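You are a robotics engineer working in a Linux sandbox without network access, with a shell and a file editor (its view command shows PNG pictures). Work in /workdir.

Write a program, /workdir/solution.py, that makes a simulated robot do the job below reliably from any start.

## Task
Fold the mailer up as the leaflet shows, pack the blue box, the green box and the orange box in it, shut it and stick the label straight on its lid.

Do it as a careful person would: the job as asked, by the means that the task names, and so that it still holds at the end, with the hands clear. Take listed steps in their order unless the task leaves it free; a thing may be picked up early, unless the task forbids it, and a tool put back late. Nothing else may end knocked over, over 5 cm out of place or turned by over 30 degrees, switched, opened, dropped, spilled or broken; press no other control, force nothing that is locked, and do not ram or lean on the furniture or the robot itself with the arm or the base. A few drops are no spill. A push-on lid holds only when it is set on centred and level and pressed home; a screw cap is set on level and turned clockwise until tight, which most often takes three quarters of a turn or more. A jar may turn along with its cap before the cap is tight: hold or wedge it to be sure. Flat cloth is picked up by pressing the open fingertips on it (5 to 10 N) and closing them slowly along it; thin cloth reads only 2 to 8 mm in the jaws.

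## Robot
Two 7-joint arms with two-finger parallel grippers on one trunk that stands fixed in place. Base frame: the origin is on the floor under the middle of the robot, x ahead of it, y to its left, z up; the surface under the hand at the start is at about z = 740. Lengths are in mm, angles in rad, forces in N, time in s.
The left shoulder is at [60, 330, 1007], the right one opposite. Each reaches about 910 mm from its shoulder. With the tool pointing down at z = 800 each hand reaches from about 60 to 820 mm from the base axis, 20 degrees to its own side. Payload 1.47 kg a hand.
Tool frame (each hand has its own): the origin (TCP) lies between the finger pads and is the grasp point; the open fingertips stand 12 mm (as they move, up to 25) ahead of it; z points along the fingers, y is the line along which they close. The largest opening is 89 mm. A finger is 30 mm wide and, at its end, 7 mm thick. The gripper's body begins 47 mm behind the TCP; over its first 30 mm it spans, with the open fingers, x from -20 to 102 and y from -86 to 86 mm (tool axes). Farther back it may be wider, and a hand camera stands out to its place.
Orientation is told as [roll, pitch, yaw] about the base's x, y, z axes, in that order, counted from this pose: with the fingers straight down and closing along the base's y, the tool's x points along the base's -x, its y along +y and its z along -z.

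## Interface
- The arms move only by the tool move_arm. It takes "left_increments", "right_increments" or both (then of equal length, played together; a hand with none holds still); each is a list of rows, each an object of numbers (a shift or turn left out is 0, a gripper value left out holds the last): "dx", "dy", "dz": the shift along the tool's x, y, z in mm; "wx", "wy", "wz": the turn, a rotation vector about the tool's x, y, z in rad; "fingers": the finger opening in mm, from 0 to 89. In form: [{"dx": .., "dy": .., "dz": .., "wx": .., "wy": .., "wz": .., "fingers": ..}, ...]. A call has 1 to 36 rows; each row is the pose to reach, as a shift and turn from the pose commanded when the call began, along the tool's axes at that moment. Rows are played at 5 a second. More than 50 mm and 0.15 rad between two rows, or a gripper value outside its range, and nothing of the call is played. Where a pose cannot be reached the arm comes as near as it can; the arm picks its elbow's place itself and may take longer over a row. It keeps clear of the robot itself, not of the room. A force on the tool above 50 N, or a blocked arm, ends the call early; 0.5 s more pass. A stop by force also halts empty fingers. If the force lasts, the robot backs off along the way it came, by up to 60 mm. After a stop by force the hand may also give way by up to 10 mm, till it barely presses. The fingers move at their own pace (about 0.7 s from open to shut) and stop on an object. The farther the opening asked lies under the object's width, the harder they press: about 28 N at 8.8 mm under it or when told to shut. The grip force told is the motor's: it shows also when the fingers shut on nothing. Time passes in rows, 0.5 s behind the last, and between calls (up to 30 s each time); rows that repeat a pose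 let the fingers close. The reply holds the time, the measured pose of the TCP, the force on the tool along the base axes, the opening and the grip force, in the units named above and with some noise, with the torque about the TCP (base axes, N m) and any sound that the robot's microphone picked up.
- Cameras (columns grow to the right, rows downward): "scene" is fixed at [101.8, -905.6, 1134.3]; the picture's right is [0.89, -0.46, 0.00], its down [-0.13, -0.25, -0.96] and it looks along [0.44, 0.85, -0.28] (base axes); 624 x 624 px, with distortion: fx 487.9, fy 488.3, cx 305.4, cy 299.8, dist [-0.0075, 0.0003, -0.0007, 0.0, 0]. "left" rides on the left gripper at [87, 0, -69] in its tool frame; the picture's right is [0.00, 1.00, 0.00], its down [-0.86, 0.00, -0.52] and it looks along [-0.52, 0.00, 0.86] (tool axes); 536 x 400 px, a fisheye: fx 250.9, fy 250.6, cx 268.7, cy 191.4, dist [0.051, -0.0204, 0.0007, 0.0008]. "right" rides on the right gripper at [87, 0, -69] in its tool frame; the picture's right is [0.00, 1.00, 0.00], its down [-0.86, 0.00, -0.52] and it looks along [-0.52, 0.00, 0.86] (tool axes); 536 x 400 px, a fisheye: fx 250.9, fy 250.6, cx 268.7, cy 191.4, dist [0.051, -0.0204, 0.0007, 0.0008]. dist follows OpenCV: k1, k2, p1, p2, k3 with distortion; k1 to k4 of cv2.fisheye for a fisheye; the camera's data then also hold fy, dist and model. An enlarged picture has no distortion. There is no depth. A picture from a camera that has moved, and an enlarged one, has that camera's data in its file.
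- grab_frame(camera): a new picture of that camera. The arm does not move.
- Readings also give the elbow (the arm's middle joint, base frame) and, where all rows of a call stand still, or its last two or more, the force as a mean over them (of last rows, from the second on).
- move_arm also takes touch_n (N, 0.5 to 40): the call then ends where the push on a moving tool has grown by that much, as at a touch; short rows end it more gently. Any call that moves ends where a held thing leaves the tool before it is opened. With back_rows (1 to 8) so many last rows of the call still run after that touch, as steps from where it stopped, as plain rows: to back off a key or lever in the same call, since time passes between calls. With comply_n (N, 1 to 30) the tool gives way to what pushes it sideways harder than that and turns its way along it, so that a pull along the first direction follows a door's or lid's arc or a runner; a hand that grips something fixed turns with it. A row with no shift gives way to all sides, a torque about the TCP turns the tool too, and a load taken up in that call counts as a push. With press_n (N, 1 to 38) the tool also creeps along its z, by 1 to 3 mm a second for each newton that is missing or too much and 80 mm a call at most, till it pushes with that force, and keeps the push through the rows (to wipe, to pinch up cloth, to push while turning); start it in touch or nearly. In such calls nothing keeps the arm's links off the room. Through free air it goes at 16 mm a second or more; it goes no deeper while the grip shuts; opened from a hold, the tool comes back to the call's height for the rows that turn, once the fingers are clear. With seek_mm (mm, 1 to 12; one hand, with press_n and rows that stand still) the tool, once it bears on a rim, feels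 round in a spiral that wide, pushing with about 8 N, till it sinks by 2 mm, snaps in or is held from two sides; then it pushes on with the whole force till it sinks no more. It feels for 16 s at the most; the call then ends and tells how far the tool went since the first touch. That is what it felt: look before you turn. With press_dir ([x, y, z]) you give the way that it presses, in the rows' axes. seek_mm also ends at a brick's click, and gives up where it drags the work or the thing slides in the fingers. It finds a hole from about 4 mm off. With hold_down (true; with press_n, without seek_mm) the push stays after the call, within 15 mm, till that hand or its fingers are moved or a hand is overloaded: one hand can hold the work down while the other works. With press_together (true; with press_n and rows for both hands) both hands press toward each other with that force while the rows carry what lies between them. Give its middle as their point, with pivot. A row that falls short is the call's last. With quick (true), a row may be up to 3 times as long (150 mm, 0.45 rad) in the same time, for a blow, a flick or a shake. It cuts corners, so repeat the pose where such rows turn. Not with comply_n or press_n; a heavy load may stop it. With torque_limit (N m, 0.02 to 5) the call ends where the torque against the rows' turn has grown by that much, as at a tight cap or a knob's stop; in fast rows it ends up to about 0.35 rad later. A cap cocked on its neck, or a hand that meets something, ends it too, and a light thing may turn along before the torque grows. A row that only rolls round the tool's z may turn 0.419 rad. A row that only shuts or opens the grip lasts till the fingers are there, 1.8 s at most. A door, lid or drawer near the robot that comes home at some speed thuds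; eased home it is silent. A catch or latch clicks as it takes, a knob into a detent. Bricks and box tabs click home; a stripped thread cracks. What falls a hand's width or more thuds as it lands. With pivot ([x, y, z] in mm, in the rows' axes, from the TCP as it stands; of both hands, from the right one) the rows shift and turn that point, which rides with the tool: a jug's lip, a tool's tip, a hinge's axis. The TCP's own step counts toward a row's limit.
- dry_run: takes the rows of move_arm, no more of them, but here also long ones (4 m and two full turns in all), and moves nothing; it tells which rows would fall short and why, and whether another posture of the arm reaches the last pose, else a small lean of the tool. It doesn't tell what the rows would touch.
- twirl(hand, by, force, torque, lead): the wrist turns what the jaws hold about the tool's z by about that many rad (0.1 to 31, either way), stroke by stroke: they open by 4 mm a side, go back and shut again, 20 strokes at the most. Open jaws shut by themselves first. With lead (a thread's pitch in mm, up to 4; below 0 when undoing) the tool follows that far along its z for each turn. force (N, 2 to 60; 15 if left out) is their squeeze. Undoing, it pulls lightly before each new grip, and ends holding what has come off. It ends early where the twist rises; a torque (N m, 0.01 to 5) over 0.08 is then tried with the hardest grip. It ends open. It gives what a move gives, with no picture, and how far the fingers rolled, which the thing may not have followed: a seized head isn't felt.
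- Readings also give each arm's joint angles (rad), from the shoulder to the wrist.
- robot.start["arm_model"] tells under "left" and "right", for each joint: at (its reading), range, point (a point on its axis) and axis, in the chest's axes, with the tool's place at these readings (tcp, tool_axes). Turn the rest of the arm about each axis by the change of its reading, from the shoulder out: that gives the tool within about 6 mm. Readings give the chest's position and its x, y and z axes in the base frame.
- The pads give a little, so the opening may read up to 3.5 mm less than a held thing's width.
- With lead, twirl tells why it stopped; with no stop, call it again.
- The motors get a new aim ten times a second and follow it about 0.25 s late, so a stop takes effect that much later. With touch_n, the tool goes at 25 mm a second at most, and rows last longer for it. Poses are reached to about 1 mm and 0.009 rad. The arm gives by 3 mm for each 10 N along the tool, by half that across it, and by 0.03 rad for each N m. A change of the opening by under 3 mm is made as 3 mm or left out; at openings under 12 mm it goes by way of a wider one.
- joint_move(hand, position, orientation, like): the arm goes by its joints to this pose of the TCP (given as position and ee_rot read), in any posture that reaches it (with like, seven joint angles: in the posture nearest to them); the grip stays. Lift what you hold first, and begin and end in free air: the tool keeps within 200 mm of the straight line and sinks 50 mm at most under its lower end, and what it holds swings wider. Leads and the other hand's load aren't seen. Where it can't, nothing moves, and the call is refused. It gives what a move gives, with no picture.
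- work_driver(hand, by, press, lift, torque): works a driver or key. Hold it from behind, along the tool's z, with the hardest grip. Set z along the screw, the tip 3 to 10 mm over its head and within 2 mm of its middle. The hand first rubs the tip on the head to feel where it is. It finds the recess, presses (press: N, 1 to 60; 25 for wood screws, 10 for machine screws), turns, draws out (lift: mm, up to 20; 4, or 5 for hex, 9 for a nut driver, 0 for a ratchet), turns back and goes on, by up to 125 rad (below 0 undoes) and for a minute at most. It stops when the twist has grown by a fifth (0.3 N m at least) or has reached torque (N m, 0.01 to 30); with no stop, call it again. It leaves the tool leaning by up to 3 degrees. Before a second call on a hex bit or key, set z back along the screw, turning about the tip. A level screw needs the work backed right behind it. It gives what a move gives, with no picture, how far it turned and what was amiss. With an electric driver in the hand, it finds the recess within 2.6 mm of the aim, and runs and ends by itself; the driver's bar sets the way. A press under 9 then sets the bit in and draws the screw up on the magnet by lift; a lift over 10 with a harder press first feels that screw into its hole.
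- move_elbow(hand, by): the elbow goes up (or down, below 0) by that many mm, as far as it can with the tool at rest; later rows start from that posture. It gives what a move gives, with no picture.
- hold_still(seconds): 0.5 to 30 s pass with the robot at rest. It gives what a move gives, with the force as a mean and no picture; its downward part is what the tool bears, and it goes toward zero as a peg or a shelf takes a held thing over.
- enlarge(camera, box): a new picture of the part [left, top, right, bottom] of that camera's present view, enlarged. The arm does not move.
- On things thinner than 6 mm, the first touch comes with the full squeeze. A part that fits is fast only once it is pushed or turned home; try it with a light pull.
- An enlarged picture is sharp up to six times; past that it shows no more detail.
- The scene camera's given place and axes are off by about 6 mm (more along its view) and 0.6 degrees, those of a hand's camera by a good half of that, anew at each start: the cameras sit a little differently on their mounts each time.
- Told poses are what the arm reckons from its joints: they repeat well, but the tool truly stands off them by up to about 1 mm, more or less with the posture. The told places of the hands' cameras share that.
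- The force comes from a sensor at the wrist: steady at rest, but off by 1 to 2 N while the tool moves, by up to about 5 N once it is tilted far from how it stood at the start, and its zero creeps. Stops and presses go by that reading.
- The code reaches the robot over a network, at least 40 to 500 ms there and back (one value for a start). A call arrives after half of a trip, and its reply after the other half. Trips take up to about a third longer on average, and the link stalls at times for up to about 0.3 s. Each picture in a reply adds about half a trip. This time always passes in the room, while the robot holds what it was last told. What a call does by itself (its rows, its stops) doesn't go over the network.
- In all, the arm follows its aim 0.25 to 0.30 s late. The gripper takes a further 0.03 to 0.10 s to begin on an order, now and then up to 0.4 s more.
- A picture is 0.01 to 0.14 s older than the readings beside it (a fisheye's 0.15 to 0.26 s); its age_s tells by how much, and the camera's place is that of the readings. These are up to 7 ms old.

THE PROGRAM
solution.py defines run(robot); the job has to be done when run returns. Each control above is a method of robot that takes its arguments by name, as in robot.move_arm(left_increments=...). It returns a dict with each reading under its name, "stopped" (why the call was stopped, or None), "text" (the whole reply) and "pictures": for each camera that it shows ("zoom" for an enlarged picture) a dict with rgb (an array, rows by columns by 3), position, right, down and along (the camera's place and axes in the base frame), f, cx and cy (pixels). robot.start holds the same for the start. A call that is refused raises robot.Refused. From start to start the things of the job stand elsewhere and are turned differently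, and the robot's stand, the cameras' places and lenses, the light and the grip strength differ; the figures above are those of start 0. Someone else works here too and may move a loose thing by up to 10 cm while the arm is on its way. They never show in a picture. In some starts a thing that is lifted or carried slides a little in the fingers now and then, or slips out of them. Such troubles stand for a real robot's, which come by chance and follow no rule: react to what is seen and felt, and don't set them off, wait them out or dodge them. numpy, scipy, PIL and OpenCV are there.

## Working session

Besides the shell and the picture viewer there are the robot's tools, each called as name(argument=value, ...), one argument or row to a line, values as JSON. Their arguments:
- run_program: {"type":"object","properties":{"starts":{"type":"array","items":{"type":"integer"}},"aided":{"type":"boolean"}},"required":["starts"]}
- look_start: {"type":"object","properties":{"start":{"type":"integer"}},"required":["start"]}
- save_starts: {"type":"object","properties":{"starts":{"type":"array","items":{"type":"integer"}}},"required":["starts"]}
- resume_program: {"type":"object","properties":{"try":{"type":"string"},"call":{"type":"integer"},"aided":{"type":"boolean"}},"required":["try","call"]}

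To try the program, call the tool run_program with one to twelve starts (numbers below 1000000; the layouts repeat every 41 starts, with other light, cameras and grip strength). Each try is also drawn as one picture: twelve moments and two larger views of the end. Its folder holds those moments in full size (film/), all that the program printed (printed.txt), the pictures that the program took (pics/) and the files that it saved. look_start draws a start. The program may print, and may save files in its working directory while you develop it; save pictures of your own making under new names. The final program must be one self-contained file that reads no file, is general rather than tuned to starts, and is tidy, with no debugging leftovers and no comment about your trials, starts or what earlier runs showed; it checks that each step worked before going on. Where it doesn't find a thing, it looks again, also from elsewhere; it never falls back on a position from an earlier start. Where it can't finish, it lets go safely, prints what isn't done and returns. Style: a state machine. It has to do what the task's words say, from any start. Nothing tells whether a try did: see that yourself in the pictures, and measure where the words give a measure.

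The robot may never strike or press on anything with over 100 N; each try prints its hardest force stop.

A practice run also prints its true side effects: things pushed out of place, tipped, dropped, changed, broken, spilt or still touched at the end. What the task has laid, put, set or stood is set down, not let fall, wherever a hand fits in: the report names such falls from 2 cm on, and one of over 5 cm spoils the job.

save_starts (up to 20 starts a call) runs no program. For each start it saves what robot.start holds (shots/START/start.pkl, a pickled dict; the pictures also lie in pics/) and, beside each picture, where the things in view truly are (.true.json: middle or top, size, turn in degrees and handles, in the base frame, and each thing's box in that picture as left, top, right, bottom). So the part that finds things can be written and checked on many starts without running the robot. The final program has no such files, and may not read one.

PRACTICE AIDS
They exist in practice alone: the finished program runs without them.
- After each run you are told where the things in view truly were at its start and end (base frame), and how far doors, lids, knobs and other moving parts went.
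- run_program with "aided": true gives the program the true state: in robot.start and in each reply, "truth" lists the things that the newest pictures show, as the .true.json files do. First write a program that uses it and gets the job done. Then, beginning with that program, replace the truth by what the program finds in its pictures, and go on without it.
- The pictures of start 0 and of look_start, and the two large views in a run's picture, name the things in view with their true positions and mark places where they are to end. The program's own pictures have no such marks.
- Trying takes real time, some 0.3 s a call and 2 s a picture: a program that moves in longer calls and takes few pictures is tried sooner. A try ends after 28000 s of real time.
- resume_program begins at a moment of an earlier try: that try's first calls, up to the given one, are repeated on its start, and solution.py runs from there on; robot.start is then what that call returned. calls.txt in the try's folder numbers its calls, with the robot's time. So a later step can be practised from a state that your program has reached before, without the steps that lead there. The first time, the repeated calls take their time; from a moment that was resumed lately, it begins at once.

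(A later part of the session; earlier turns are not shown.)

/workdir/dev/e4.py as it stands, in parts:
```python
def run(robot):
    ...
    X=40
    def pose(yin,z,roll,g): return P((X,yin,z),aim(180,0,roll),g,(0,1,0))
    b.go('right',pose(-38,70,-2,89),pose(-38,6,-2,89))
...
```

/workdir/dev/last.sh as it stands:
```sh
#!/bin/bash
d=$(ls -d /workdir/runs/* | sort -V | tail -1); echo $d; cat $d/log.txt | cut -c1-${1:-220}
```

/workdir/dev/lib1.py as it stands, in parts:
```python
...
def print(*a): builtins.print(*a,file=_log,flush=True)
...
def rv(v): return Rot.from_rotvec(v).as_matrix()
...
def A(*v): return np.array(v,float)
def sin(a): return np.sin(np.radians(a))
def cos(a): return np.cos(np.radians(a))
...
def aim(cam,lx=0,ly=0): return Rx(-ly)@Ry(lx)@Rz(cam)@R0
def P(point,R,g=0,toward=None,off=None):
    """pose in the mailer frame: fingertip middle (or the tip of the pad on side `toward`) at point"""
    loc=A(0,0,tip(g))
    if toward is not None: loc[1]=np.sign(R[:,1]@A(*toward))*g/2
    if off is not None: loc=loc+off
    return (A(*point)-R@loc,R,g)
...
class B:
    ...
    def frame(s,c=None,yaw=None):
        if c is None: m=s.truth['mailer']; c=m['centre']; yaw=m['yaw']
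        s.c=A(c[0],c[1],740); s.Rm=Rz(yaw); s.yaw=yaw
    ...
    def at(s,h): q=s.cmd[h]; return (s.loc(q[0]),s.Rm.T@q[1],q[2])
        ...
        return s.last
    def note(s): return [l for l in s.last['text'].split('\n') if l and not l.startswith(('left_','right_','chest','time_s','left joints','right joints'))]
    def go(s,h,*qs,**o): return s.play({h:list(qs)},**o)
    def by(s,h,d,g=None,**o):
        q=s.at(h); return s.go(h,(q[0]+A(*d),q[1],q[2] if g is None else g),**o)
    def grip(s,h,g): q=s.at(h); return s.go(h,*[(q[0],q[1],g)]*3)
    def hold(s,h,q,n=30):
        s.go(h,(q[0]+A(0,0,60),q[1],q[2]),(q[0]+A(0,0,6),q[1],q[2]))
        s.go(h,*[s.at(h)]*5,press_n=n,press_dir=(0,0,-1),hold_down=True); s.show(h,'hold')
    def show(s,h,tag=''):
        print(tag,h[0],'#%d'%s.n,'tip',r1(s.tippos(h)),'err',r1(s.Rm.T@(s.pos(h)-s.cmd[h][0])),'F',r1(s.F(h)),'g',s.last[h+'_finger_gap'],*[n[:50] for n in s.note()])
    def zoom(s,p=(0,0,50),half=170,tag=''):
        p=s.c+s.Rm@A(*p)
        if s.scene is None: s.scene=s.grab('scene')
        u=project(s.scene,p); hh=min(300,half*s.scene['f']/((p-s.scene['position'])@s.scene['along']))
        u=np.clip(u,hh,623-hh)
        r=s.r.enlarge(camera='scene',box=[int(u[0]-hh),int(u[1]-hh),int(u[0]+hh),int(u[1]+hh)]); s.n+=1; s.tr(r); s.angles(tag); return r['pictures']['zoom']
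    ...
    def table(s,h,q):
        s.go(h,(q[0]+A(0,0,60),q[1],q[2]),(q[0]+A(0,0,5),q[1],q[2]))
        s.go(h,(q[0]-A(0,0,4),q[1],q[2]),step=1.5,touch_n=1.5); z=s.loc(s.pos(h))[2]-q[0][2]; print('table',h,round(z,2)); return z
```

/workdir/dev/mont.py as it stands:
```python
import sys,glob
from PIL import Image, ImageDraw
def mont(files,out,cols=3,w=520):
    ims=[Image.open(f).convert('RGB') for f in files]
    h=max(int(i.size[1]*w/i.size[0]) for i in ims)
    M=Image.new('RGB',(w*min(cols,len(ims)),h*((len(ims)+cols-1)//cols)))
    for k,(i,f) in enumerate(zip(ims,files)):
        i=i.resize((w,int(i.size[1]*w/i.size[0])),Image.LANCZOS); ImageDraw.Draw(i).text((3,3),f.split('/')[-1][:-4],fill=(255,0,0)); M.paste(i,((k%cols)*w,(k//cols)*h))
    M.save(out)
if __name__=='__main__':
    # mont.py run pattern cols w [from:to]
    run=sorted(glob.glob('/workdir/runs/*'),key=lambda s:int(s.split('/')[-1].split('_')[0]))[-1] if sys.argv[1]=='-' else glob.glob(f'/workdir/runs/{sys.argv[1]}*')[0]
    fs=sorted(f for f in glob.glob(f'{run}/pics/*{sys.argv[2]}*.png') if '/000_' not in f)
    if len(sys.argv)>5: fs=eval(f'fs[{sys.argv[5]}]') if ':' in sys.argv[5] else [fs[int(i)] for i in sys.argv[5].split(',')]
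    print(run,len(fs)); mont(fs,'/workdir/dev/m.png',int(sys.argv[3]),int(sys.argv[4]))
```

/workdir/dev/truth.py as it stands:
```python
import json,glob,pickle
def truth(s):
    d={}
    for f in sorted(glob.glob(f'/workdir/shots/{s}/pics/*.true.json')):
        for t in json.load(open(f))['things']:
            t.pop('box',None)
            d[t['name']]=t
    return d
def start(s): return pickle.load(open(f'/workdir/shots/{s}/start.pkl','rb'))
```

View /workdir/dev/m.png

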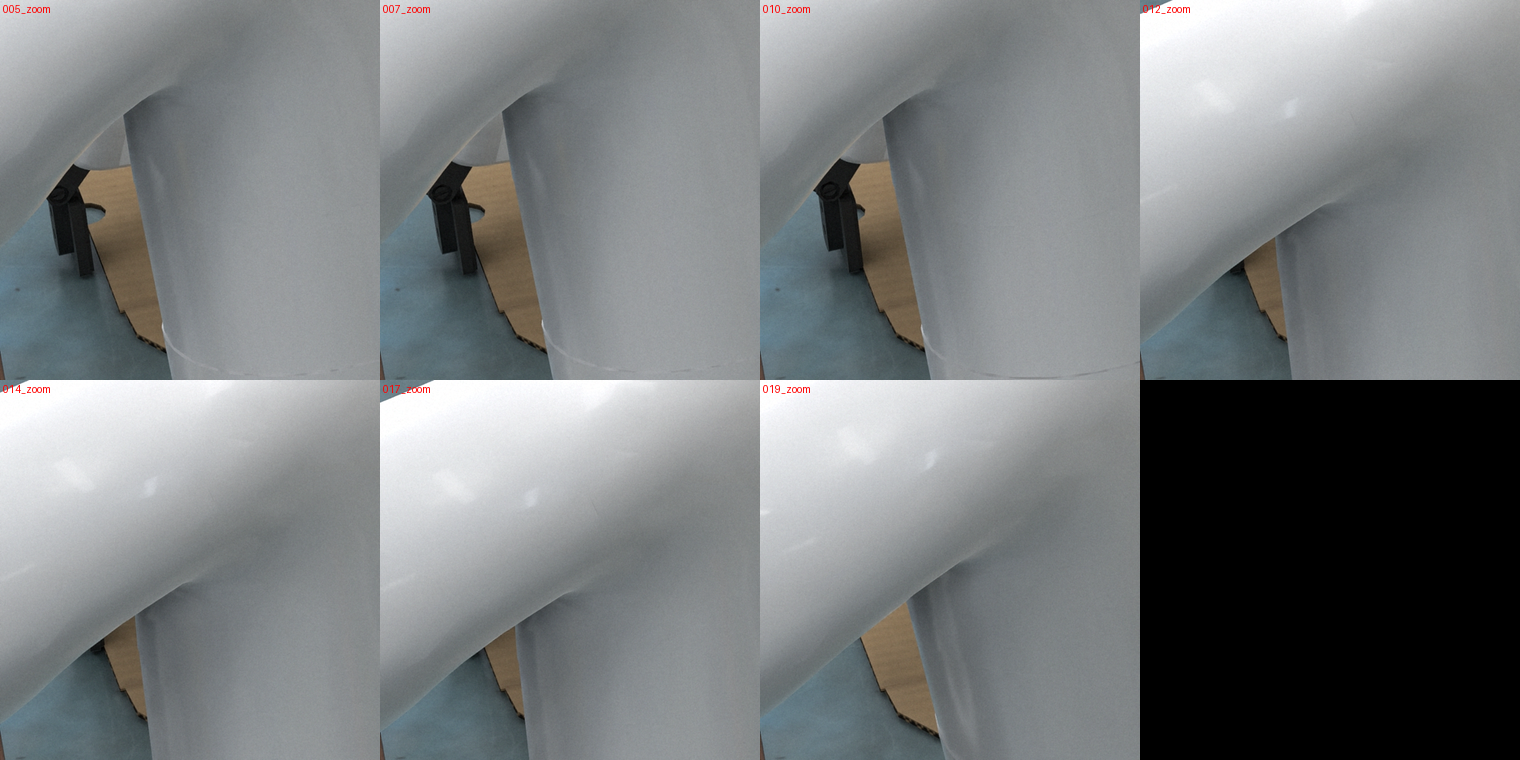

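```bash
cd /workdir; sed -i 's/aim(180,0,roll)/aim(0,0,roll)/' dev/e4.py; cat dev/lib1.py dev/e4.py > solution.py; python3 - <<'E'
import sys; sys.path.insert(0,'dev')
from truth import *
import pprint
s=start(12); print([k for k in s]); pprint.pprint(s['arm_model'],width=200)
E
```

```text
['stopped', 'text', 'time_s', 'left_position', 'left_ee_rot', 'left_contact_force', 'left_torque', 'left_finger_gap', 'left_finger_force', 'left_joint angles', 'left_elbow', 'right_position', 'right_ee_rot', 'right_contact_force', 'right_torque', 'right_finger_gap', 'right_finger_force', 'right_joint angles', 'right_elbow', 'chest position', 'chest axes', 'pictures', 'arm_model']
{'left': {'at': [0.60545, -0.2529, -0.42743, 2.26177, -0.11659, 1.11387, -2.90091],
          'axis': [[0.0, 0.0, -1.0], [0.5692, 0.8222, 0.0], [0.2057, -0.1424, -0.9682], [0.1879, 0.9767, -0.1037], [-0.8712, 0.2145, 0.4415], [0.2394, 0.9709, 0.0006], [0.0002, -0.0007, 1.0]],
          'point': [[60.0, 330.0, 0.0], [60.0, 330.0, 0.0], [-0.3, 371.7, 283.7], [50.2, 363.3, 295.6], [383.7, 290.4, 213.5], [383.7, 290.4, 213.5], [457.5, 272.3, 116.4]],
          'range': [[-3.05433, 3.05433], [-2.02458, 2.05949], [-3.05433, 3.05433], [-0.05236, 3.15905], [-3.05433, 3.05433], [-1.65806, 3.10669], [-3.05433, 3.05433]],
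          'slides': [False, False, False, False, False, False, False],
          'tcp': [457.4, 272.4, -33.4],
          'tool_axes': [[-1.0, 0.0011, 0.0002], [0.0011, 1.0, 0.0007], [-0.0002, 0.0007, -1.0]]},
 'right': {'at': [0.64647, -0.20769, 0.02374, 1.94761, 0.00593, 1.40167, -2.4679],
           'axis': [[0.0, 0.0, 1.0], [-0.6024, 0.7982, 0.0], [-0.1646, -0.1242, 0.9785], [-0.6208, 0.784, -0.0049], [0.7733, 0.6113, -0.1685], [-0.62, 0.7846, 0.001], [-0.0008, 0.0006, -1.0]],
           'point': [[60.0, -330.0, 0.0], [60.0, -330.0, 0.0], [11.8, -366.4, 286.7], [52.0, -334.5, 297.5], [326.9, -116.7, 316.2], [326.9, -116.7, 316.2], [386.4, -69.5, 219.2]],
           'range': [[-3.05433, 3.05433], [-2.02458, 2.05949], [-3.05433, 3.05433], [-0.05236, 3.15905], [-3.05433, 3.05433], [-1.65806, 3.10669], [-3.05433, 3.05433]],
           'slides': [False, False, False, False, False, False, False],
           'tcp': [386.3, -69.4, 69.4],
           'tool_axes': [[-1.0, 0.0049, 0.0008], [0.0049, 1.0, 0.0006], [-0.0008, 0.0006, -1.0]]}}
```

run_program(
  starts=[12],
  aided=true,
)

```text
start 12: the program ran to its end; ended at 19 s after 16 calls; force stops 0; side effects: none; picture: runs/013_start12/film.png
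truly, at the start (base frame, mm): mailer middle [434.0, 20.0, 741.0], turned -87.0 degrees; blue box middle [360.0, 339.0, 748.0], turned -10.0 degrees; mailer inside top [438.0, 20.0, 743.0], turned -87.0 degrees; green box middle [389.0, 405.0, 748.0], turned 3.0 degrees; orange box middle [527.0, 235.0, 748.0], turned -66.0 degrees; label middle [474.0, -331.0, 800.0], turned -63.0 degrees; mailer left inner wall middle [422.0, 225.0, 741.0], turned to -0.0 degrees (shut 90.0, open 0.0); mailer left wall top middle [424.0, 187.0, 741.0], turned to -0.0 degrees (shut 90.0, open 0.0); mailer left outer wall middle [427.0, 149.0, 741.0], turned to -0.0 degrees (shut 90.0, open 0.0); mailer left back ear middle [513.0, 137.0, 741.0], turned to 0.0 degrees (shut 90.0, open 0.0); mailer left front ear middle [342.0, 128.0, 741.0], turned to -0.0 degrees (shut 90.0, open 0.0); mailer left lid wing middle [599.0, 137.0, 741.0], turned to 0.0 degrees (shut 90.0, open 0.0); mailer right front ear middle [354.0, -98.0, 741.0], turned to -0.0 degrees (shut 90.0, open 0.0); mailer right outer wall middle [441.0, -109.0, 741.0], turned to -0.0 degrees (shut 90.0, open 0.0); mailer back wall middle [521.0, 25.0, 741.0], turned to -0.0 degrees (shut 90.0, open 0.0); mailer front wall middle [347.0, 15.0, 741.0], turned to 0.0 degrees (shut 90.0, open 0.0)
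truly, at the end (base frame, mm): mailer middle [435.0, 20.0, 741.0], turned -87.0 degrees; blue box middle [360.0, 339.0, 748.0], turned -10.0 degrees; mailer inside top [439.0, 20.0, 743.0], turned -87.0 degrees; green box middle [389.0, 405.0, 748.0], turned 3.0 degrees; orange box middle [527.0, 235.0, 748.0], turned -66.0 degrees; label middle [474.0, -331.0, 800.0], turned -63.0 degrees; mailer front wall middle [349.0, 15.0, 742.0], turned to 0.0 degrees (shut 90.0, open 0.0); mailer right front ear middle [356.0, -97.0, 742.0], turned to 0.0 degrees (shut 90.0, open 0.0); mailer right outer wall middle [442.0, -109.0, 742.0], turned to 0.5 degrees (shut 90.0, open 0.0); mailer right wall top middle [445.0, -148.0, 742.0], turned to -0.1 degrees (shut 90.0, open 0.0); mailer left front ear middle [344.0, 128.0, 742.0], turned to 0.0 degrees (shut 90.0, open 0.0); mailer back wall middle [522.0, 25.0, 741.0], turned to -0.0 degrees (shut 90.0, open 0.0); mailer right back ear middle [527.0, -88.0, 742.0], turned to 0.0 degrees (shut 90.0, open 0.0); mailer right inner wall middle [447.0, -185.0, 742.0], turned to -0.1 degrees (shut 90.0, open 0.0); mailer left outer wall middle [428.0, 149.0, 742.0], turned to 0.1 degrees (shut 90.0, open 0.0); mailer left back ear middle [514.0, 137.0, 742.0], turned to 0.0 degrees (shut 90.0, open 0.0)
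truly, parts that move: mailer left inner wall turns from 90 (shut) to 0 (open) degrees: -0 at the start, -0 to -0 on the way, -0 at the end; mailer left wall top turns from 90 (shut) to 0 (open) degrees: -0 at the start, -0 to -0 on the way, -0 at the end; mailer left outer wall turns from 90 (shut) to 0 (open) degrees: -0 at the start, -0 to 0.2 on the way, 0.1 at the end; mailer left back ear turns from 90 (shut) to 0 (open) degrees: 0 at the start, 0 to 0 on the way, 0 at the end; mailer left front ear turns from 90 (shut) to 0 (open) degrees: -0 at the start, -0 to -0 on the way, 0 at the end; mailer left lid wing turns from 90 (shut) to 0 (open) degrees: 0 at the start, 0 to 0 on the way, 0 at the end; mailer right front ear turns from 90 (shut) to 0 (open) degrees: -0 at the start, -0 to -0 on the way, 0 at the end; mailer right outer wall turns from 90 (shut) to 0 (open) degrees: -0 at the start, -0 to 0.7 on the way, 0.5 at the end
```

```bash
cd /workdir; dev/last.sh; python3 dev/mont.py - zoom 4 380
```

```text
/workdir/runs/013_start12
pressed r #3 tip [40.5, -82.6, 1.3] err [0.0, 0.0, 0.0] F [3.1, -2.6, 10.3] g 89.3
2.637430826732709
   @  #4  ([434.0, 20.0, 741.0], -87.0, 0)
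(-42.5, -2, 80) r #5 tip [39.1, -82.9, 1.0] err [0.0, 0.0, 0.0] F [5.4, -5.2, 17.4] g 83.5
   in [39.0, -41.2, 2.3] out [39.3, -124.6, -0.3] 9.8 [-0.12, 0.41, 0.03]
   @  #6  ([434.0, 20.0, 741.0], -87.0, 0)
NOTE #7 right [2.1, 2.0, -12.2] [0.5, -1.7, -0.1] [0.471, 0.358, 0.278, 2.274, 0.04, 0.658, -0.916] ['stopped in row 6 (right hand): the held thing left the tool; the commanded pose is now the measured one']
(-44, 12, 77) r #7 tip [37.9, -78.9, -1.8] err [0.0, 0.0, 0.0] F [0.1, -0.0, 2.5] g 77.4 stopped in row 6 (right hand): the held thing left
   in [37.9, -40.8, -8.8] out [37.9, -117.0, 5.1] 0.7 [-0.01, -0.07, 0.01]
   @  #8  ([435.0, 20.0, 741.0], -87.0, 0)
(-45.5, 30, 74) r #9 tip [38.8, -77.7, -2.0] err [0.0, 0.0, 0.0] F [7.6, -8.7, 30.4] g 76.2
   in [39.1, -43.7, -19.1] out [38.5, -111.8, 15.1] 0.0 [-0.05, -1.77, -0.37]
   @  #10  ([435.0, 20.0, 741.0], -87.0, 0)
(-45.5, 39, 74) r #11 tip [39.2, -77.1, 12.4] err [0.0, 0.0, 0.0] F [7.5, -14.8, 38.4] g 72.0
   in [39.3, -49.2, -10.3] out [39.0, -105.0, 35.1] 0.1 [-0.17, -1.72, -0.44]
   @  #12  ([435.0, 20.0, 741.0], -87.0, 0)
 r #13 tip [40.8, -79.0, 20.3] err [0.8, 2.2, -11.4] F [-0.9, -0.7, 7.3] g 86.7
   @  #14  ([435.0, 20.0, 741.0], -87.0, 0)
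OFF #15 right [6.4, -2.2, -14.5] [-0.0, 3.4, 0.6] [0.293, 0.565, 0.349, 1.719, 0.202, 1.522, -1.061]
   @  #16  ([435.0, 20.0, 741.0], -87.0, 0)
/workdir/runs/013_start12 7
```

View /workdir/dev/m.png

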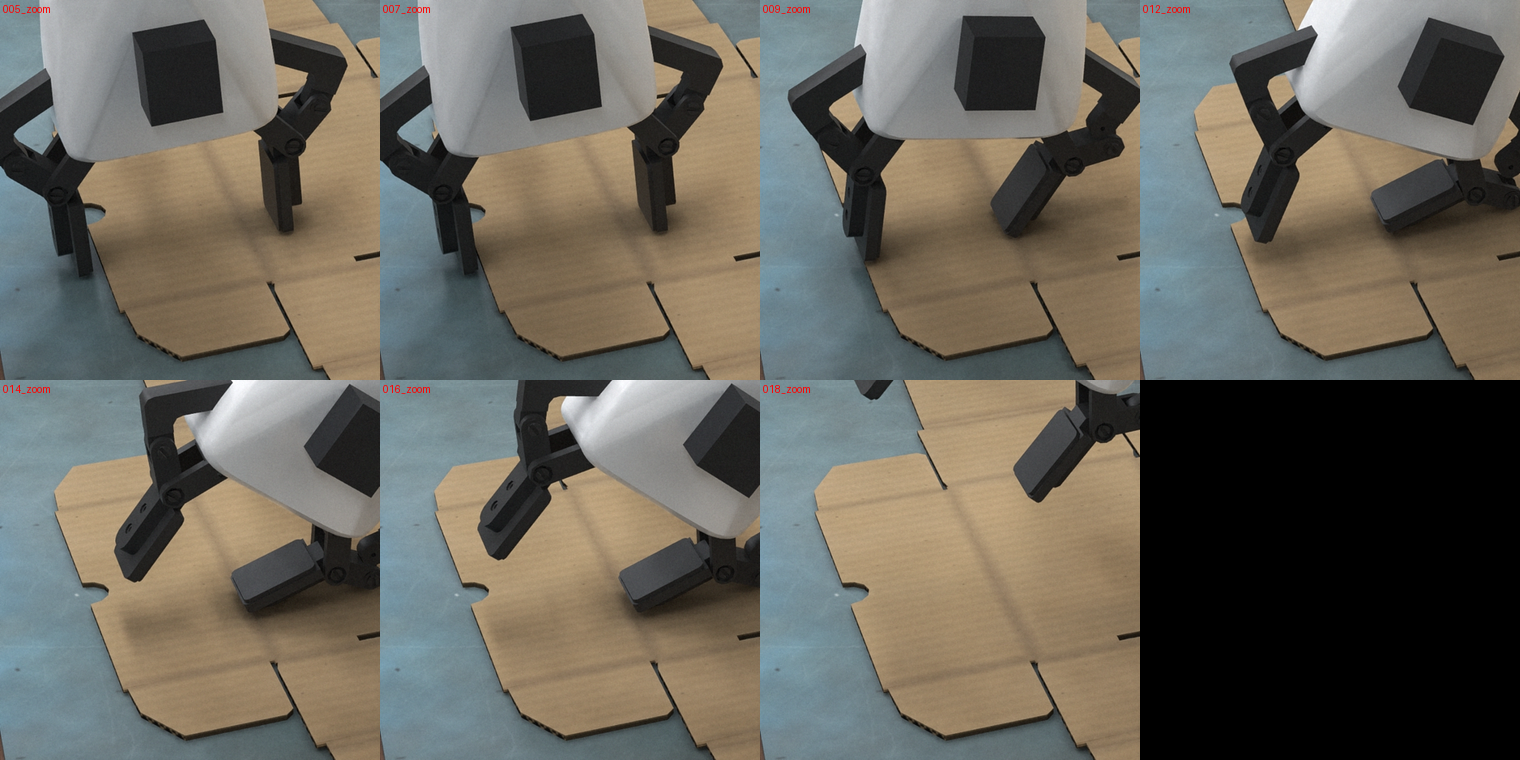

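```bash
cd /workdir
python3 - <<'E'
s=open('dev/lib1.py').read()
s+='''
    def swing(s,h,q):
        """to pose q, rolling the way round that joint 7 allows"""
        p0,Ra,g=s.at(h); Rb=q[1]
        D=Ra.T@Rb; tw=np.arctan2(D[1,0]-D[0,1],D[0,0]+D[1,1]); sg=1 if h=='right' else -1
        j=s.last[h+'_joint angles'][6]
        tw=min((tw-2*np.pi,tw,tw+2*np.pi),key=lambda t:abs(j+sg*t))
        w=Rot.from_matrix(Rb@rv([0,0,-tw])@Ra.T).as_rotvec(); n=max(1,int(abs(tw)/0.5)+1)
        return s.go(h,*[(p0+(q[0]-p0)*k/n,rv(w*k/n)@Ra@rv([0,0,tw*k/n]),q[2]) for k in range(1,n+1)],step=48,turn=0.145)
def up(q,d=60,g=None): return (q[0]+A(0,0,d),q[1],q[2] if g is None else g)
def back(q,d=60,g=None): return (q[0]-d*q[1][:,2],q[1],q[2] if g is None else g)
def jaw(q,g): return (q[0],q[1],g)
def about(q,R,c): return (A(*c)+R@(q[0]-A(*c)),R@q[1],q[2])
def shift(q,d): return (q[0]+A(*d),q[1],q[2])
def fwall(th,X,d=25,lean=0,cam=0,g=0):
    q=P((X,-51.5-(71-d)*cos(th),1.5+(71-d)*sin(th)),aim(cam,lean,th-90),0); return jaw(q,g)
'''
open('dev/lib1.py','w').write(s)
E
cat > dev/s1.py <<'E'
def front(b):
    X=45; G=70; L=71
    def pose(th,tilt,slide,pre,z=0,g=G):
        return P((X,-51.5-(L-pre)*cos(th)+slide*sin(tilt),z+(L-pre)*sin(th)-slide*cos(tilt)),aim(0,0,-tilt),g,(0,-1,0))
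    b.swing('right',up(pose(0,3.5,0,-6),120))
    q=P((-10,20,5),aim(180,-40),0)
    b.swing('left',up(q,120)); b.hold('left',q,35)
    z=b.table('right',pose(0,3.5,0,-6))-0.5
    b.go('right',pose(0,3.5,0,-6,z)); b.go('right',pose(0,3.5,0,11,z),step=3); b.show('right','pre')
    b.go('right',*[pose(th,3.5+th/4,0,11,z) for th in range(2,25,2)]); b.show('right','24')
    b.go('right',*[pose(*a,z) for a in ((27,12,0,10),(30,15,0,9),(35,22,0,7),(40,30,2,5),(45,35,8,3))],turn=0.06); b.show('right','45'); b.zoom((X,-70,40),130)
    b.go('right',*[pose(*a,z) for a in ((50,35,16,2),(55,35,25,0))],step=4); b.show('right','55'); b.zoom((X,-70,40),130)
    q=fwall(55,X); n=A(0,sin(55),cos(55))
    b.go('right',*[jaw(shift(q,n*max(0,g/2-1.5)),g) for g in (60,50,40,30,20,10,0,0,0)]); b.show('right','grip'); b.zoom((X,-70,40),130)
    b.by('left',(0,0,30)); b.go('left',P((-200,100,150),aim(180,-40),0)); b.show('right')
    b.go('right',*[fwall(t,X) for t in range(60,113,4)]); b.show('right','112'); b.zoom((0,0,40),170)
    b.go('right',*[fwall(t,X) for t in range(108,89,-3)]); b.show('right','90'); b.zoom((0,0,40),170)
    b.grip('right',50); b.zoom((0,0,40),170); b.grip('right',0)
    b.go('right',*[fwall(t,X) for t in range(85,64,-5)]); b.show('right','65'); b.zoom((0,80,40),220)
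E
cat > dev/e5.py <<'E'
def run(robot):
    b=B(robot); b.frame(); front(b)
E
cat dev/lib1.py dev/s1.py dev/e5.py > solution.py
```

```text
(no output)
```

run_program(
  starts=[12],
  aided=true,
)

```text
start 12: the program ran to its end; ended at 45 s after 26 calls; force stops 1, the hardest at 50 N; side effects: none; picture: runs/014_start12/film.png
truly, at the start (base frame, mm): mailer middle [434.0, 20.0, 741.0], turned -87.0 degrees; blue box middle [360.0, 339.0, 748.0], turned -10.0 degrees; mailer inside top [438.0, 20.0, 743.0], turned -87.0 degrees; green box middle [389.0, 405.0, 748.0], turned 3.0 degrees; orange box middle [527.0, 235.0, 748.0], turned -66.0 degrees; label middle [474.0, -331.0, 800.0], turned -63.0 degrees; mailer left inner wall middle [422.0, 225.0, 741.0], turned to -0.0 degrees (shut 90.0, open 0.0); mailer left wall top middle [424.0, 187.0, 741.0], turned to -0.0 degrees (shut 90.0, open 0.0); mailer left outer wall middle [427.0, 149.0, 741.0], turned to -0.0 degrees (shut 90.0, open 0.0); mailer left back ear middle [513.0, 137.0, 741.0], turned to 0.0 degrees (shut 90.0, open 0.0); mailer left front ear middle [342.0, 128.0, 741.0], turned to -0.0 degrees (shut 90.0, open 0.0); mailer left lid wing middle [599.0, 137.0, 741.0], turned to 0.0 degrees (shut 90.0, open 0.0); mailer right front ear middle [354.0, -98.0, 741.0], turned to -0.0 degrees (shut 90.0, open 0.0); mailer right outer wall middle [441.0, -109.0, 741.0], turned to -0.0 degrees (shut 90.0, open 0.0); mailer back wall middle [521.0, 25.0, 741.0], turned to -0.0 degrees (shut 90.0, open 0.0); mailer front wall middle [347.0, 15.0, 741.0], turned to 0.0 degrees (shut 90.0, open 0.0)
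truly, at the end (base frame, mm): mailer middle [437.0, 19.0, 741.0], turned -86.0 degrees; blue box middle [360.0, 339.0, 748.0], turned -10.0 degrees; mailer inside top [441.0, 20.0, 743.0], turned -86.0 degrees; green box middle [389.0, 405.0, 748.0], turned 3.0 degrees; orange box middle [527.0, 235.0, 748.0], turned -66.0 degrees; label middle [474.0, -331.0, 800.0], turned -63.0 degrees; mailer front wall middle [350.0, 13.0, 742.0], turned to 0.4 degrees (shut 90.0, open 0.0); mailer right front ear middle [360.0, -99.0, 742.0], turned to 0.0 degrees (shut 90.0, open 0.0); mailer right outer wall middle [446.0, -109.0, 742.0], turned to 0.2 degrees (shut 90.0, open 0.0); mailer right wall top middle [449.0, -148.0, 742.0], turned to -0.0 degrees (shut 90.0, open 0.0); mailer left front ear middle [343.0, 126.0, 742.0], turned to 0.0 degrees (shut 90.0, open 0.0); mailer back wall middle [524.0, 26.0, 742.0], turned to 0.0 degrees (shut 90.0, open 0.0); mailer right inner wall middle [452.0, -186.0, 742.0], turned to -0.0 degrees (shut 90.0, open 0.0); mailer right back ear middle [530.0, -87.0, 742.0], turned to 0.2 degrees (shut 90.0, open 0.0); mailer left back ear middle [514.0, 138.0, 742.0], turned to 0.1 degrees (shut 90.0, open 0.0); mailer left inner wall middle [422.0, 225.0, 742.0], turned to -0.1 degrees (shut 90.0, open 0.0)
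truly, parts that move: mailer left inner wall turns from 90 (shut) to 0 (open) degrees: -0 at the start, -0.1 to -0 on the way, -0.1 at the end; mailer left wall top turns from 90 (shut) to 0 (open) degrees: -0 at the start, -0.1 to -0 on the way, -0.1 at the end; mailer left outer wall turns from 90 (shut) to 0 (open) degrees: -0 at the start, -0 to 0.3 on the way, 0.3 at the end; mailer left back ear turns from 90 (shut) to 0 (open) degrees: 0 at the start, 0 to 0.1 on the way, 0.1 at the end; mailer left front ear turns from 90 (shut) to 0 (open) degrees: -0 at the start, -0 to -0 on the way, 0 at the end; mailer left lid wing turns from 90 (shut) to 0 (open) degrees: 0 at the start, 0 to 0 on the way, 0 at the end; mailer right front ear turns from 90 (shut) to 0 (open) degrees: -0 at the start, -0 to -0 on the way, 0 at the end; mailer right outer wall turns from 90 (shut) to 0 (open) degrees: -0 at the start, -0 to 0.2 on the way, 0.2 at the end
```

```bash
cd /workdir; dev/last.sh; python3 dev/mont.py - zoom 4 380
```

```text
/workdir/runs/014_start12
hold l #4 tip [-9.9, 20.6, 12.0] err [0.0, 0.0, 0.0] F [-8.4, -11.7, 36.3] g 0.0
table right 0.22
pre r #8 tip [44.5, -84.3, 1.7] err [-0.6, -7.3, -1.1] F [1.1, -12.8, 4.6] g 73.3
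NOTE #9 right [-9.9, -0.2, -28.0] [-0.7, 6.8, 0.6] [0.548, 0.239, 0.243, 2.461, -0.225, 0.424, -0.646] ['stops so far: 1, the hardest at 50 N', 'stopped in row 2 (left hand): the force on the tool passed its limit at 50 
24 r #9 tip [44.8, -83.9, 1.8] err [0.0, 0.0, 0.0] F [1.5, -0.9, 2.6] g 70.7 stops so far: 1, the hardest at 50 N stopped in row 2 (left hand): the force on the too
NOTE #10 right [-0.2, 0.9, -1.6] [0.3, -0.2, 0.1] [0.759, 0.035, 0.112, 2.585, -1.422, 0.44, 0.553] ['stops so far: 1, the hardest at 50 N']
45 r #10 tip [44.0, -66.5, 59.8] err [0.0, 0.0, 0.0] F [0.1, -0.0, -0.2] g 70.1 stops so far: 1, the hardest at 50 N
   @  #11  ([437.0, 19.0, 741.0], -86.0, 0)
NOTE #12 right [-0.3, -0.7, 0.7] [-0.2, -0.0, -0.0] [0.74, 0.072, 0.094, 2.546, -1.431, 0.428, 0.524] ['stops so far: 1, the hardest at 50 N']
55 r #12 tip [45.8, -49.6, 58.2] err [0.0, 0.0, 0.0] F [0.1, -0.2, -0.1] g 70.1 stops so far: 1, the hardest at 50 N
   @  #13  ([437.0, 19.0, 741.0], -86.0, 0)
NOTE #14 right [-0.3, -0.1, -0.2] [-0.1, -0.1, 0.0] [0.775, 0.066, 0.133, 2.599, -1.478, 0.459, 0.649] ['stops so far: 1, the hardest at 50 N']
grip r #14 tip [45.1, -78.1, 38.9] err [0.0, 0.0, 0.0] F [-0.0, -0.3, -0.1] g 0.0 stops so far: 1, the hardest at 50 N
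   @  #15  ([437.0, 19.0, 741.0], -86.0, 0)
NOTE #16 left [0.8, 0.0, -0.5] [0.0, -0.0, 0.0] [0.714, 0.278, -0.265, 2.342, 1.429, 0.675, -2.293] ['stops so far: 1, the hardest at 50 N']
NOTE #17 left [1.5, -0.9, 0.6] [0.3, 0.2, 0.1] [0.414, 0.133, -0.518, 2.171, 0.88, 1.101, -2.138] ['stops so far: 1, the hardest at 50 N']
 r #17 tip [45.1, -78.1, 38.9] err [0.0, 0.0, 0.0] F [0.3, -0.2, -0.2] g 0.0 stops so far: 1, the hardest at 50 N
NOTE #18 right [-0.5, -0.5, 0.4] [0.3, 0.3, -0.1] [0.456, 0.447, 0.18, 1.922, 0.152, 1.11, -1.082] ['stops so far: 1, the hardest at 50 N']
112 r #18 tip [45.4, -34.9, 44.6] err [0.0, 0.0, 0.0] F [-0.0, -0.3, -0.2] g 0.0 stops so far: 1, the hardest at 50 N
   @  #19  ([437.0, 19.0, 741.0], -86.0, 0)
NOTE #20 right [0.3, 0.6, 0.3] [-0.2, -0.1, -0.3] [0.583, 0.175, 0.168, 2.327, -0.052, 0.644, -0.827] ['stops so far: 1, the hardest at 50 N']
90 r #20 tip [44.5, -51.1, 47.8] err [0.0, 0.0, 0.0] F [0.3, -0.2, -0.1] g 0.0 stops so far: 1, the hardest at 50 N
   @  #21  ([437.0, 19.0, 741.0], -86.0, 0)
NOTE #22 right [-0.1, 0.1, -0.4] [-0.0, 0.1, -0.0] [0.583, 0.176, 0.168, 2.327, -0.052, 0.646, -0.827] ['stops so far: 1, the hardest at 50 N']
   @  #23  ([437.0, 19.0, 741.0], -86.0, 0)
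NOTE #24 right [0.0, -0.0, 0.0] [0.0, 0.0, -0.0] [0.583, 0.176, 0.168, 2.327, -0.052, 0.646, -0.827] ['stops so far: 1, the hardest at 50 N']
NOTE #25 right [0.0, -0.2, 0.1] [0.4, -0.1, 0.2] [0.749, 0.056, 0.065, 2.585, -1.061, 0.339, 0.175] ['stops so far: 1, the hardest at 50 N']
65 r #25 tip [45.0, -70.9, 43.3] err [0.0, 0.0, 0.0] F [0.1, 0.1, -0.1] g 0.0 stops so far: 1, the hardest at 50 N
   @  #26  ([437.0, 19.0, 741.0], -86.0, 0)
/workdir/runs/014_start12 7
```

View /workdir/dev/m.png

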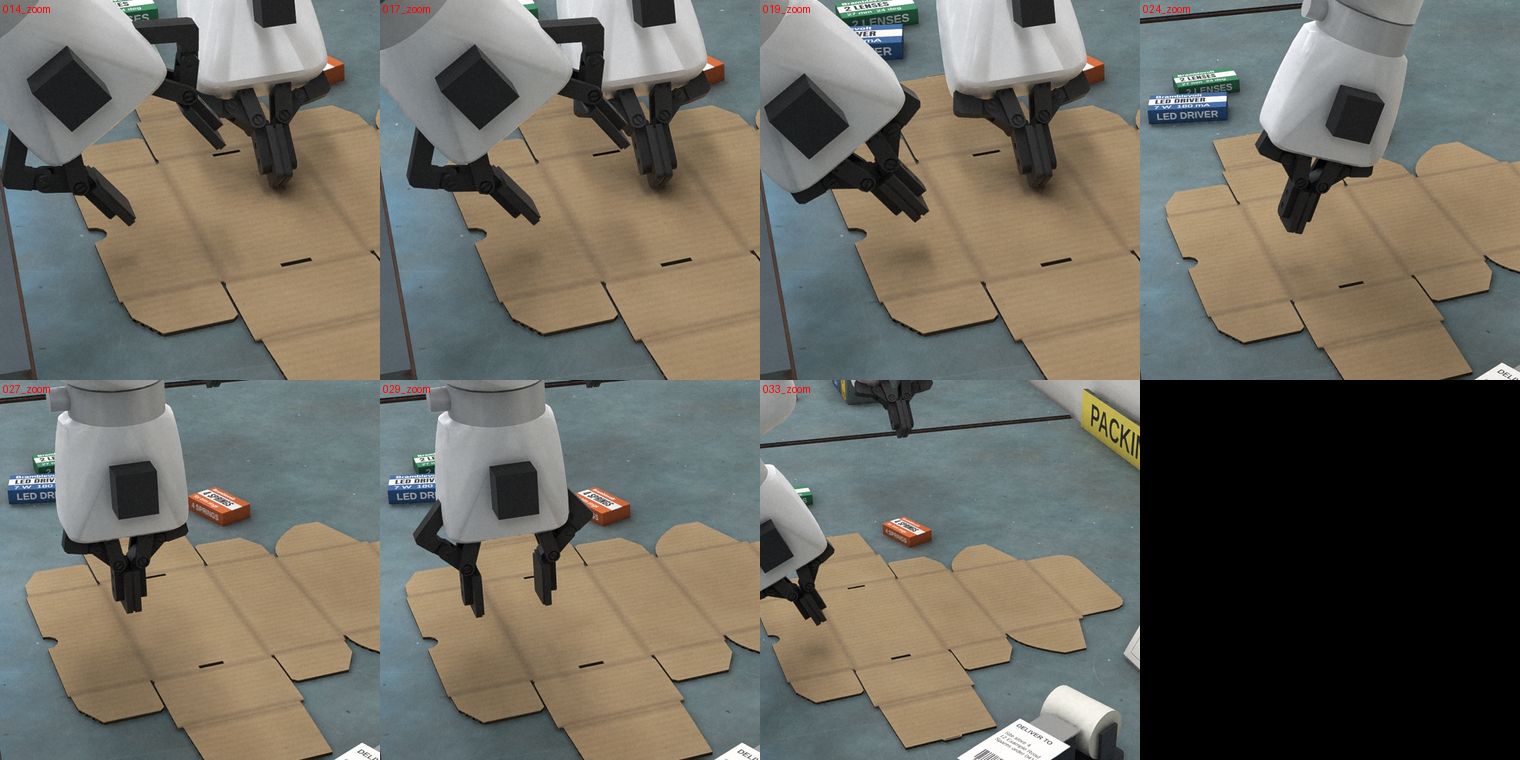

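```bash
cd /workdir; sed -i "s/'left joints','right joints'/'left joints','right joints','stops so far'/" dev/lib1.py; sed -i "s/b.hold('left',q,35)/b.hold('left',q,24)/; s/P((-10,20,5),aim(180,-40),0)/P((-10,20,12),aim(180,-40),0)/; s/b.show('right','pre')/b.show('right','pre'); b.show('left')/; s/b.show('right','24')/b.show('right','24'); b.show('left')/" dev/s1.py; cat dev/lib1.py dev/s1.py dev/e5.py > solution.py
```

```text
(no output)
```

run_program(
  starts=[12],
  aided=true,
)

```text
start 12: the program ran to its end; ended at 42 s after 26 calls; force stops 1, the hardest at 50 N; side effects: none; picture: runs/015_start12/film.png
truly, at the start (base frame, mm): mailer middle [434.0, 20.0, 741.0], turned -87.0 degrees; blue box middle [360.0, 339.0, 748.0], turned -10.0 degrees; mailer inside top [438.0, 20.0, 743.0], turned -87.0 degrees; green box middle [389.0, 405.0, 748.0], turned 3.0 degrees; orange box middle [527.0, 235.0, 748.0], turned -66.0 degrees; label middle [474.0, -331.0, 800.0], turned -63.0 degrees; mailer left inner wall middle [422.0, 225.0, 741.0], turned to -0.0 degrees (shut 90.0, open 0.0); mailer left wall top middle [424.0, 187.0, 741.0], turned to -0.0 degrees (shut 90.0, open 0.0); mailer left outer wall middle [427.0, 149.0, 741.0], turned to -0.0 degrees (shut 90.0, open 0.0); mailer left back ear middle [513.0, 137.0, 741.0], turned to 0.0 degrees (shut 90.0, open 0.0); mailer left front ear middle [342.0, 128.0, 741.0], turned to -0.0 degrees (shut 90.0, open 0.0); mailer left lid wing middle [599.0, 137.0, 741.0], turned to 0.0 degrees (shut 90.0, open 0.0); mailer right front ear middle [354.0, -98.0, 741.0], turned to -0.0 degrees (shut 90.0, open 0.0); mailer right outer wall middle [441.0, -109.0, 741.0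], turned to -0.0 degrees (shut 90.0, open 0.0); mailer back wall middle [521.0, 25.0, 741.0], turned to -0.0 degrees (shut 90.0, open 0.0); mailer front wall middle [347.0, 15.0, 741.0], turned to 0.0 degrees (shut 90.0, open 0.0)
truly, at the end (base frame, mm): mailer middle [438.0, 19.0, 741.0], turned -86.0 degrees; blue box middle [360.0, 339.0, 748.0], turned -10.0 degrees; mailer inside top [442.0, 20.0, 743.0], turned -86.0 degrees; green box middle [389.0, 405.0, 748.0], turned 3.0 degrees; orange box middle [527.0, 235.0, 748.0], turned -66.0 degrees; label middle [474.0, -331.0, 800.0], turned -63.0 degrees; mailer front wall middle [351.0, 13.0, 742.0], turned to 1.3 degrees (shut 90.0, open 0.0); mailer right front ear middle [361.0, -99.0, 742.0], turned to 0.0 degrees (shut 90.0, open 0.0); mailer right outer wall middle [448.0, -109.0, 742.0], turned to 0.0 degrees (shut 90.0, open 0.0); mailer right wall top middle [451.0, -148.0, 742.0], turned to -0.0 degrees (shut 90.0, open 0.0); mailer left front ear middle [344.0, 125.0, 742.0], turned to 0.0 degrees (shut 90.0, open 0.0); mailer back wall middle [525.0, 26.0, 742.0], turned to 0.0 degrees (shut 90.0, open 0.0); mailer left back ear middle [514.0, 138.0, 742.0], turned to 0.0 degrees (shut 90.0, open 0.0); mailer left inner wall middle [422.0, 225.0, 742.0], turned to -0.0 degrees (shut 90.0, open 0.0); mailer right inner wall middle [454.0, -186.0, 742.0], turned to -0.0 degrees (shut 90.0, open 0.0); mailer right back ear middle [532.0, -86.0, 742.0], turned to 0.0 degrees (shut 90.0, open 0.0)
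truly, parts that move: mailer left inner wall turns from 90 (shut) to 0 (open) degrees: -0 at the start, -0 to -0 on the way, -0 at the end; mailer left wall top turns from 90 (shut) to 0 (open) degrees: -0 at the start, -0 to -0 on the way, -0 at the end; mailer left outer wall turns from 90 (shut) to 0 (open) degrees: -0 at the start, -0 to 0.2 on the way, 0.2 at the end; mailer left back ear turns from 90 (shut) to 0 (open) degrees: 0 at the start, 0 to 0 on the way, 0 at the end; mailer left front ear turns from 90 (shut) to 0 (open) degrees: -0 at the start, -0 to -0 on the way, 0 at the end; mailer left lid wing turns from 90 (shut) to 0 (open) degrees: 0 at the start, 0 to 0 on the way, 0 at the end; mailer right front ear turns from 90 (shut) to 0 (open) degrees: -0 at the start, -0 to -0 on the way, 0 at the end; mailer right outer wall turns from 90 (shut) to 0 (open) degrees: -0 at the start, -0 to 0.1 on the way, 0 at the end
```

```bash
cd /workdir; dev/last.sh; python3 dev/mont.py - zoom 4 380
```

```text
/workdir/runs/015_start12
hold l #4 tip [-10.0, 20.5, 12.1] err [0.0, 0.0, 0.0] F [-5.5, -6.9, 23.7] g 0.0
table right 0.12
pre r #8 tip [45.5, -84.0, 1.7] err [0.4, -7.1, -0.9] F [1.5, -12.0, 4.7] g 73.0
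 l #8 tip [-9.8, 21.3, 12.2] err [0.2, 0.8, 0.0] F [-5.6, -6.6, 24.9] g 0.0
NOTE #9 right [-9.1, -1.5, -27.9] [-0.7, 6.8, 0.3] [0.546, 0.237, 0.241, 2.463, -0.222, 0.424, -0.648] ['stopped in row 2 (left hand): the force on the tool passed its limit at 50 N (the readings are from after the stop)
24 r #9 tip [46.2, -83.2, 1.7] err [0.0, 0.0, 0.0] F [0.8, 0.6, 0.9] g 70.1 stopped in row 2 (left hand): the force on the too
 l #9 tip [-10.3, 21.9, 12.6] err [-0.2, 1.3, 0.5] F [-1.2, 0.5, 1.8] g 0.0 stopped in row 2 (left hand): the force on the too
45 r #10 tip [44.4, -66.7, 60.4] err [0.0, 0.0, 0.0] F [0.4, -0.4, 0.0] g 70.1
   @  #11 fw=1 ([438.0, 19.0, 741.0], -86.0, 0)
55 r #12 tip [45.5, -48.6, 57.7] err [0.2, 0.3, 0.1] F [0.1, -0.3, -0.3] g 70.1
   @  #13 fw=1 ([438.0, 19.0, 741.0], -86.0, 0)
grip r #14 tip [45.8, -77.2, 39.2] err [0.5, 0.4, -0.0] F [0.3, -0.2, -0.1] g 0.0
   @  #15 fw=1 ([438.0, 19.0, 741.0], -86.0, 0)
 r #17 tip [45.3, -78.0, 39.0] err [0.1, -0.4, -0.2] F [0.2, -0.1, -0.2] g 0.0
112 r #18 tip [44.7, -35.4, 44.9] err [-0.2, -0.8, 0.6] F [-0.1, 0.2, 0.1] g 0.0
   @  #19 fw=1 ([438.0, 19.0, 741.0], -86.0, 0)
90 r #20 tip [45.1, -51.3, 47.3] err [-0.0, 0.2, -0.1] F [0.2, -0.1, -0.1] g 0.0
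   @  #21 fw=1 ([438.0, 19.0, 741.0], -86.0, 0)
   @  #23 fw=1 ([438.0, 19.0, 741.0], -86.0, 0)
65 r #25 tip [44.5, -71.3, 43.0] err [-0.4, -0.3, -0.2] F [0.3, -0.3, -0.1] g 0.0
   @  #26 fw=1 ([438.0, 19.0, 741.0], -86.0, 0)
/workdir/runs/015_start12 7
```

View /workdir/dev/m.png

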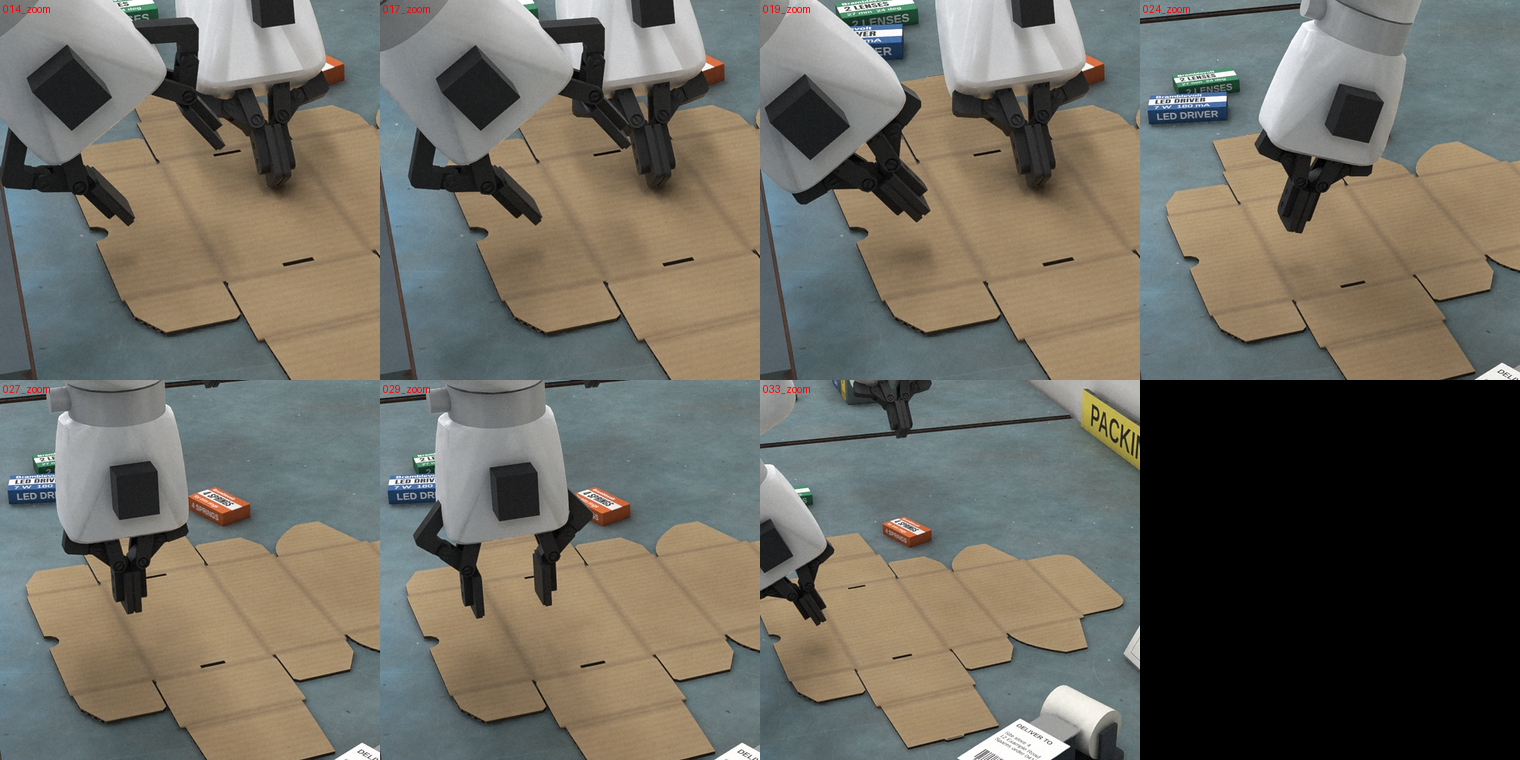

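```bash
cd /workdir; cat runs/015_start12/calls.txt | cut -c1-250 | head -12; cat > dev/e6.py <<'E'
def run(robot):
    b=B(robot,8); b.frame((434,20),-87)
    X=45; G=70; L=71; z=-0.4
    def pose(th,tilt,slide,pre,z=0,g=G):
        return P((X,-51.5-(L-pre)*cos(th)+slide*sin(tilt),z+(L-pre)*sin(th)-slide*cos(tilt)),aim(0,0,-tilt),g,(0,-1,0))
    q=pose(0,3.5,0,11,z); b.cmd['right']=(b.c+b.Rm@q[0],b.Rm@q[1],G)
    for th in (0,0.5,1,1.5,2,3,4,6,8,12):
        b.go('right',pose(th,3.5+th/4,0,11,z)); b.show('right',th); b.show('left'); print(b.last['left_torque'],b.last['right_torque'])
        if b.last['stopped']: print(b.last['text']); break
    b.zoom((0,-40,40),130)
E
cat dev/lib1.py dev/e6.py > solution.py
```

```text
1 3.1 s move_arm
2 7.0 s move_arm
3 8.5 s move_arm
4 10.4 s move_arm
5 12.1 s move_arm
6 13.9 s move_arm
7 14.8 s move_arm
8 17.3 s move_arm
9 18.4 s move_arm
10 21.6 s move_arm
11 21.8 s enlarge
12 23.9 s move_arm
```

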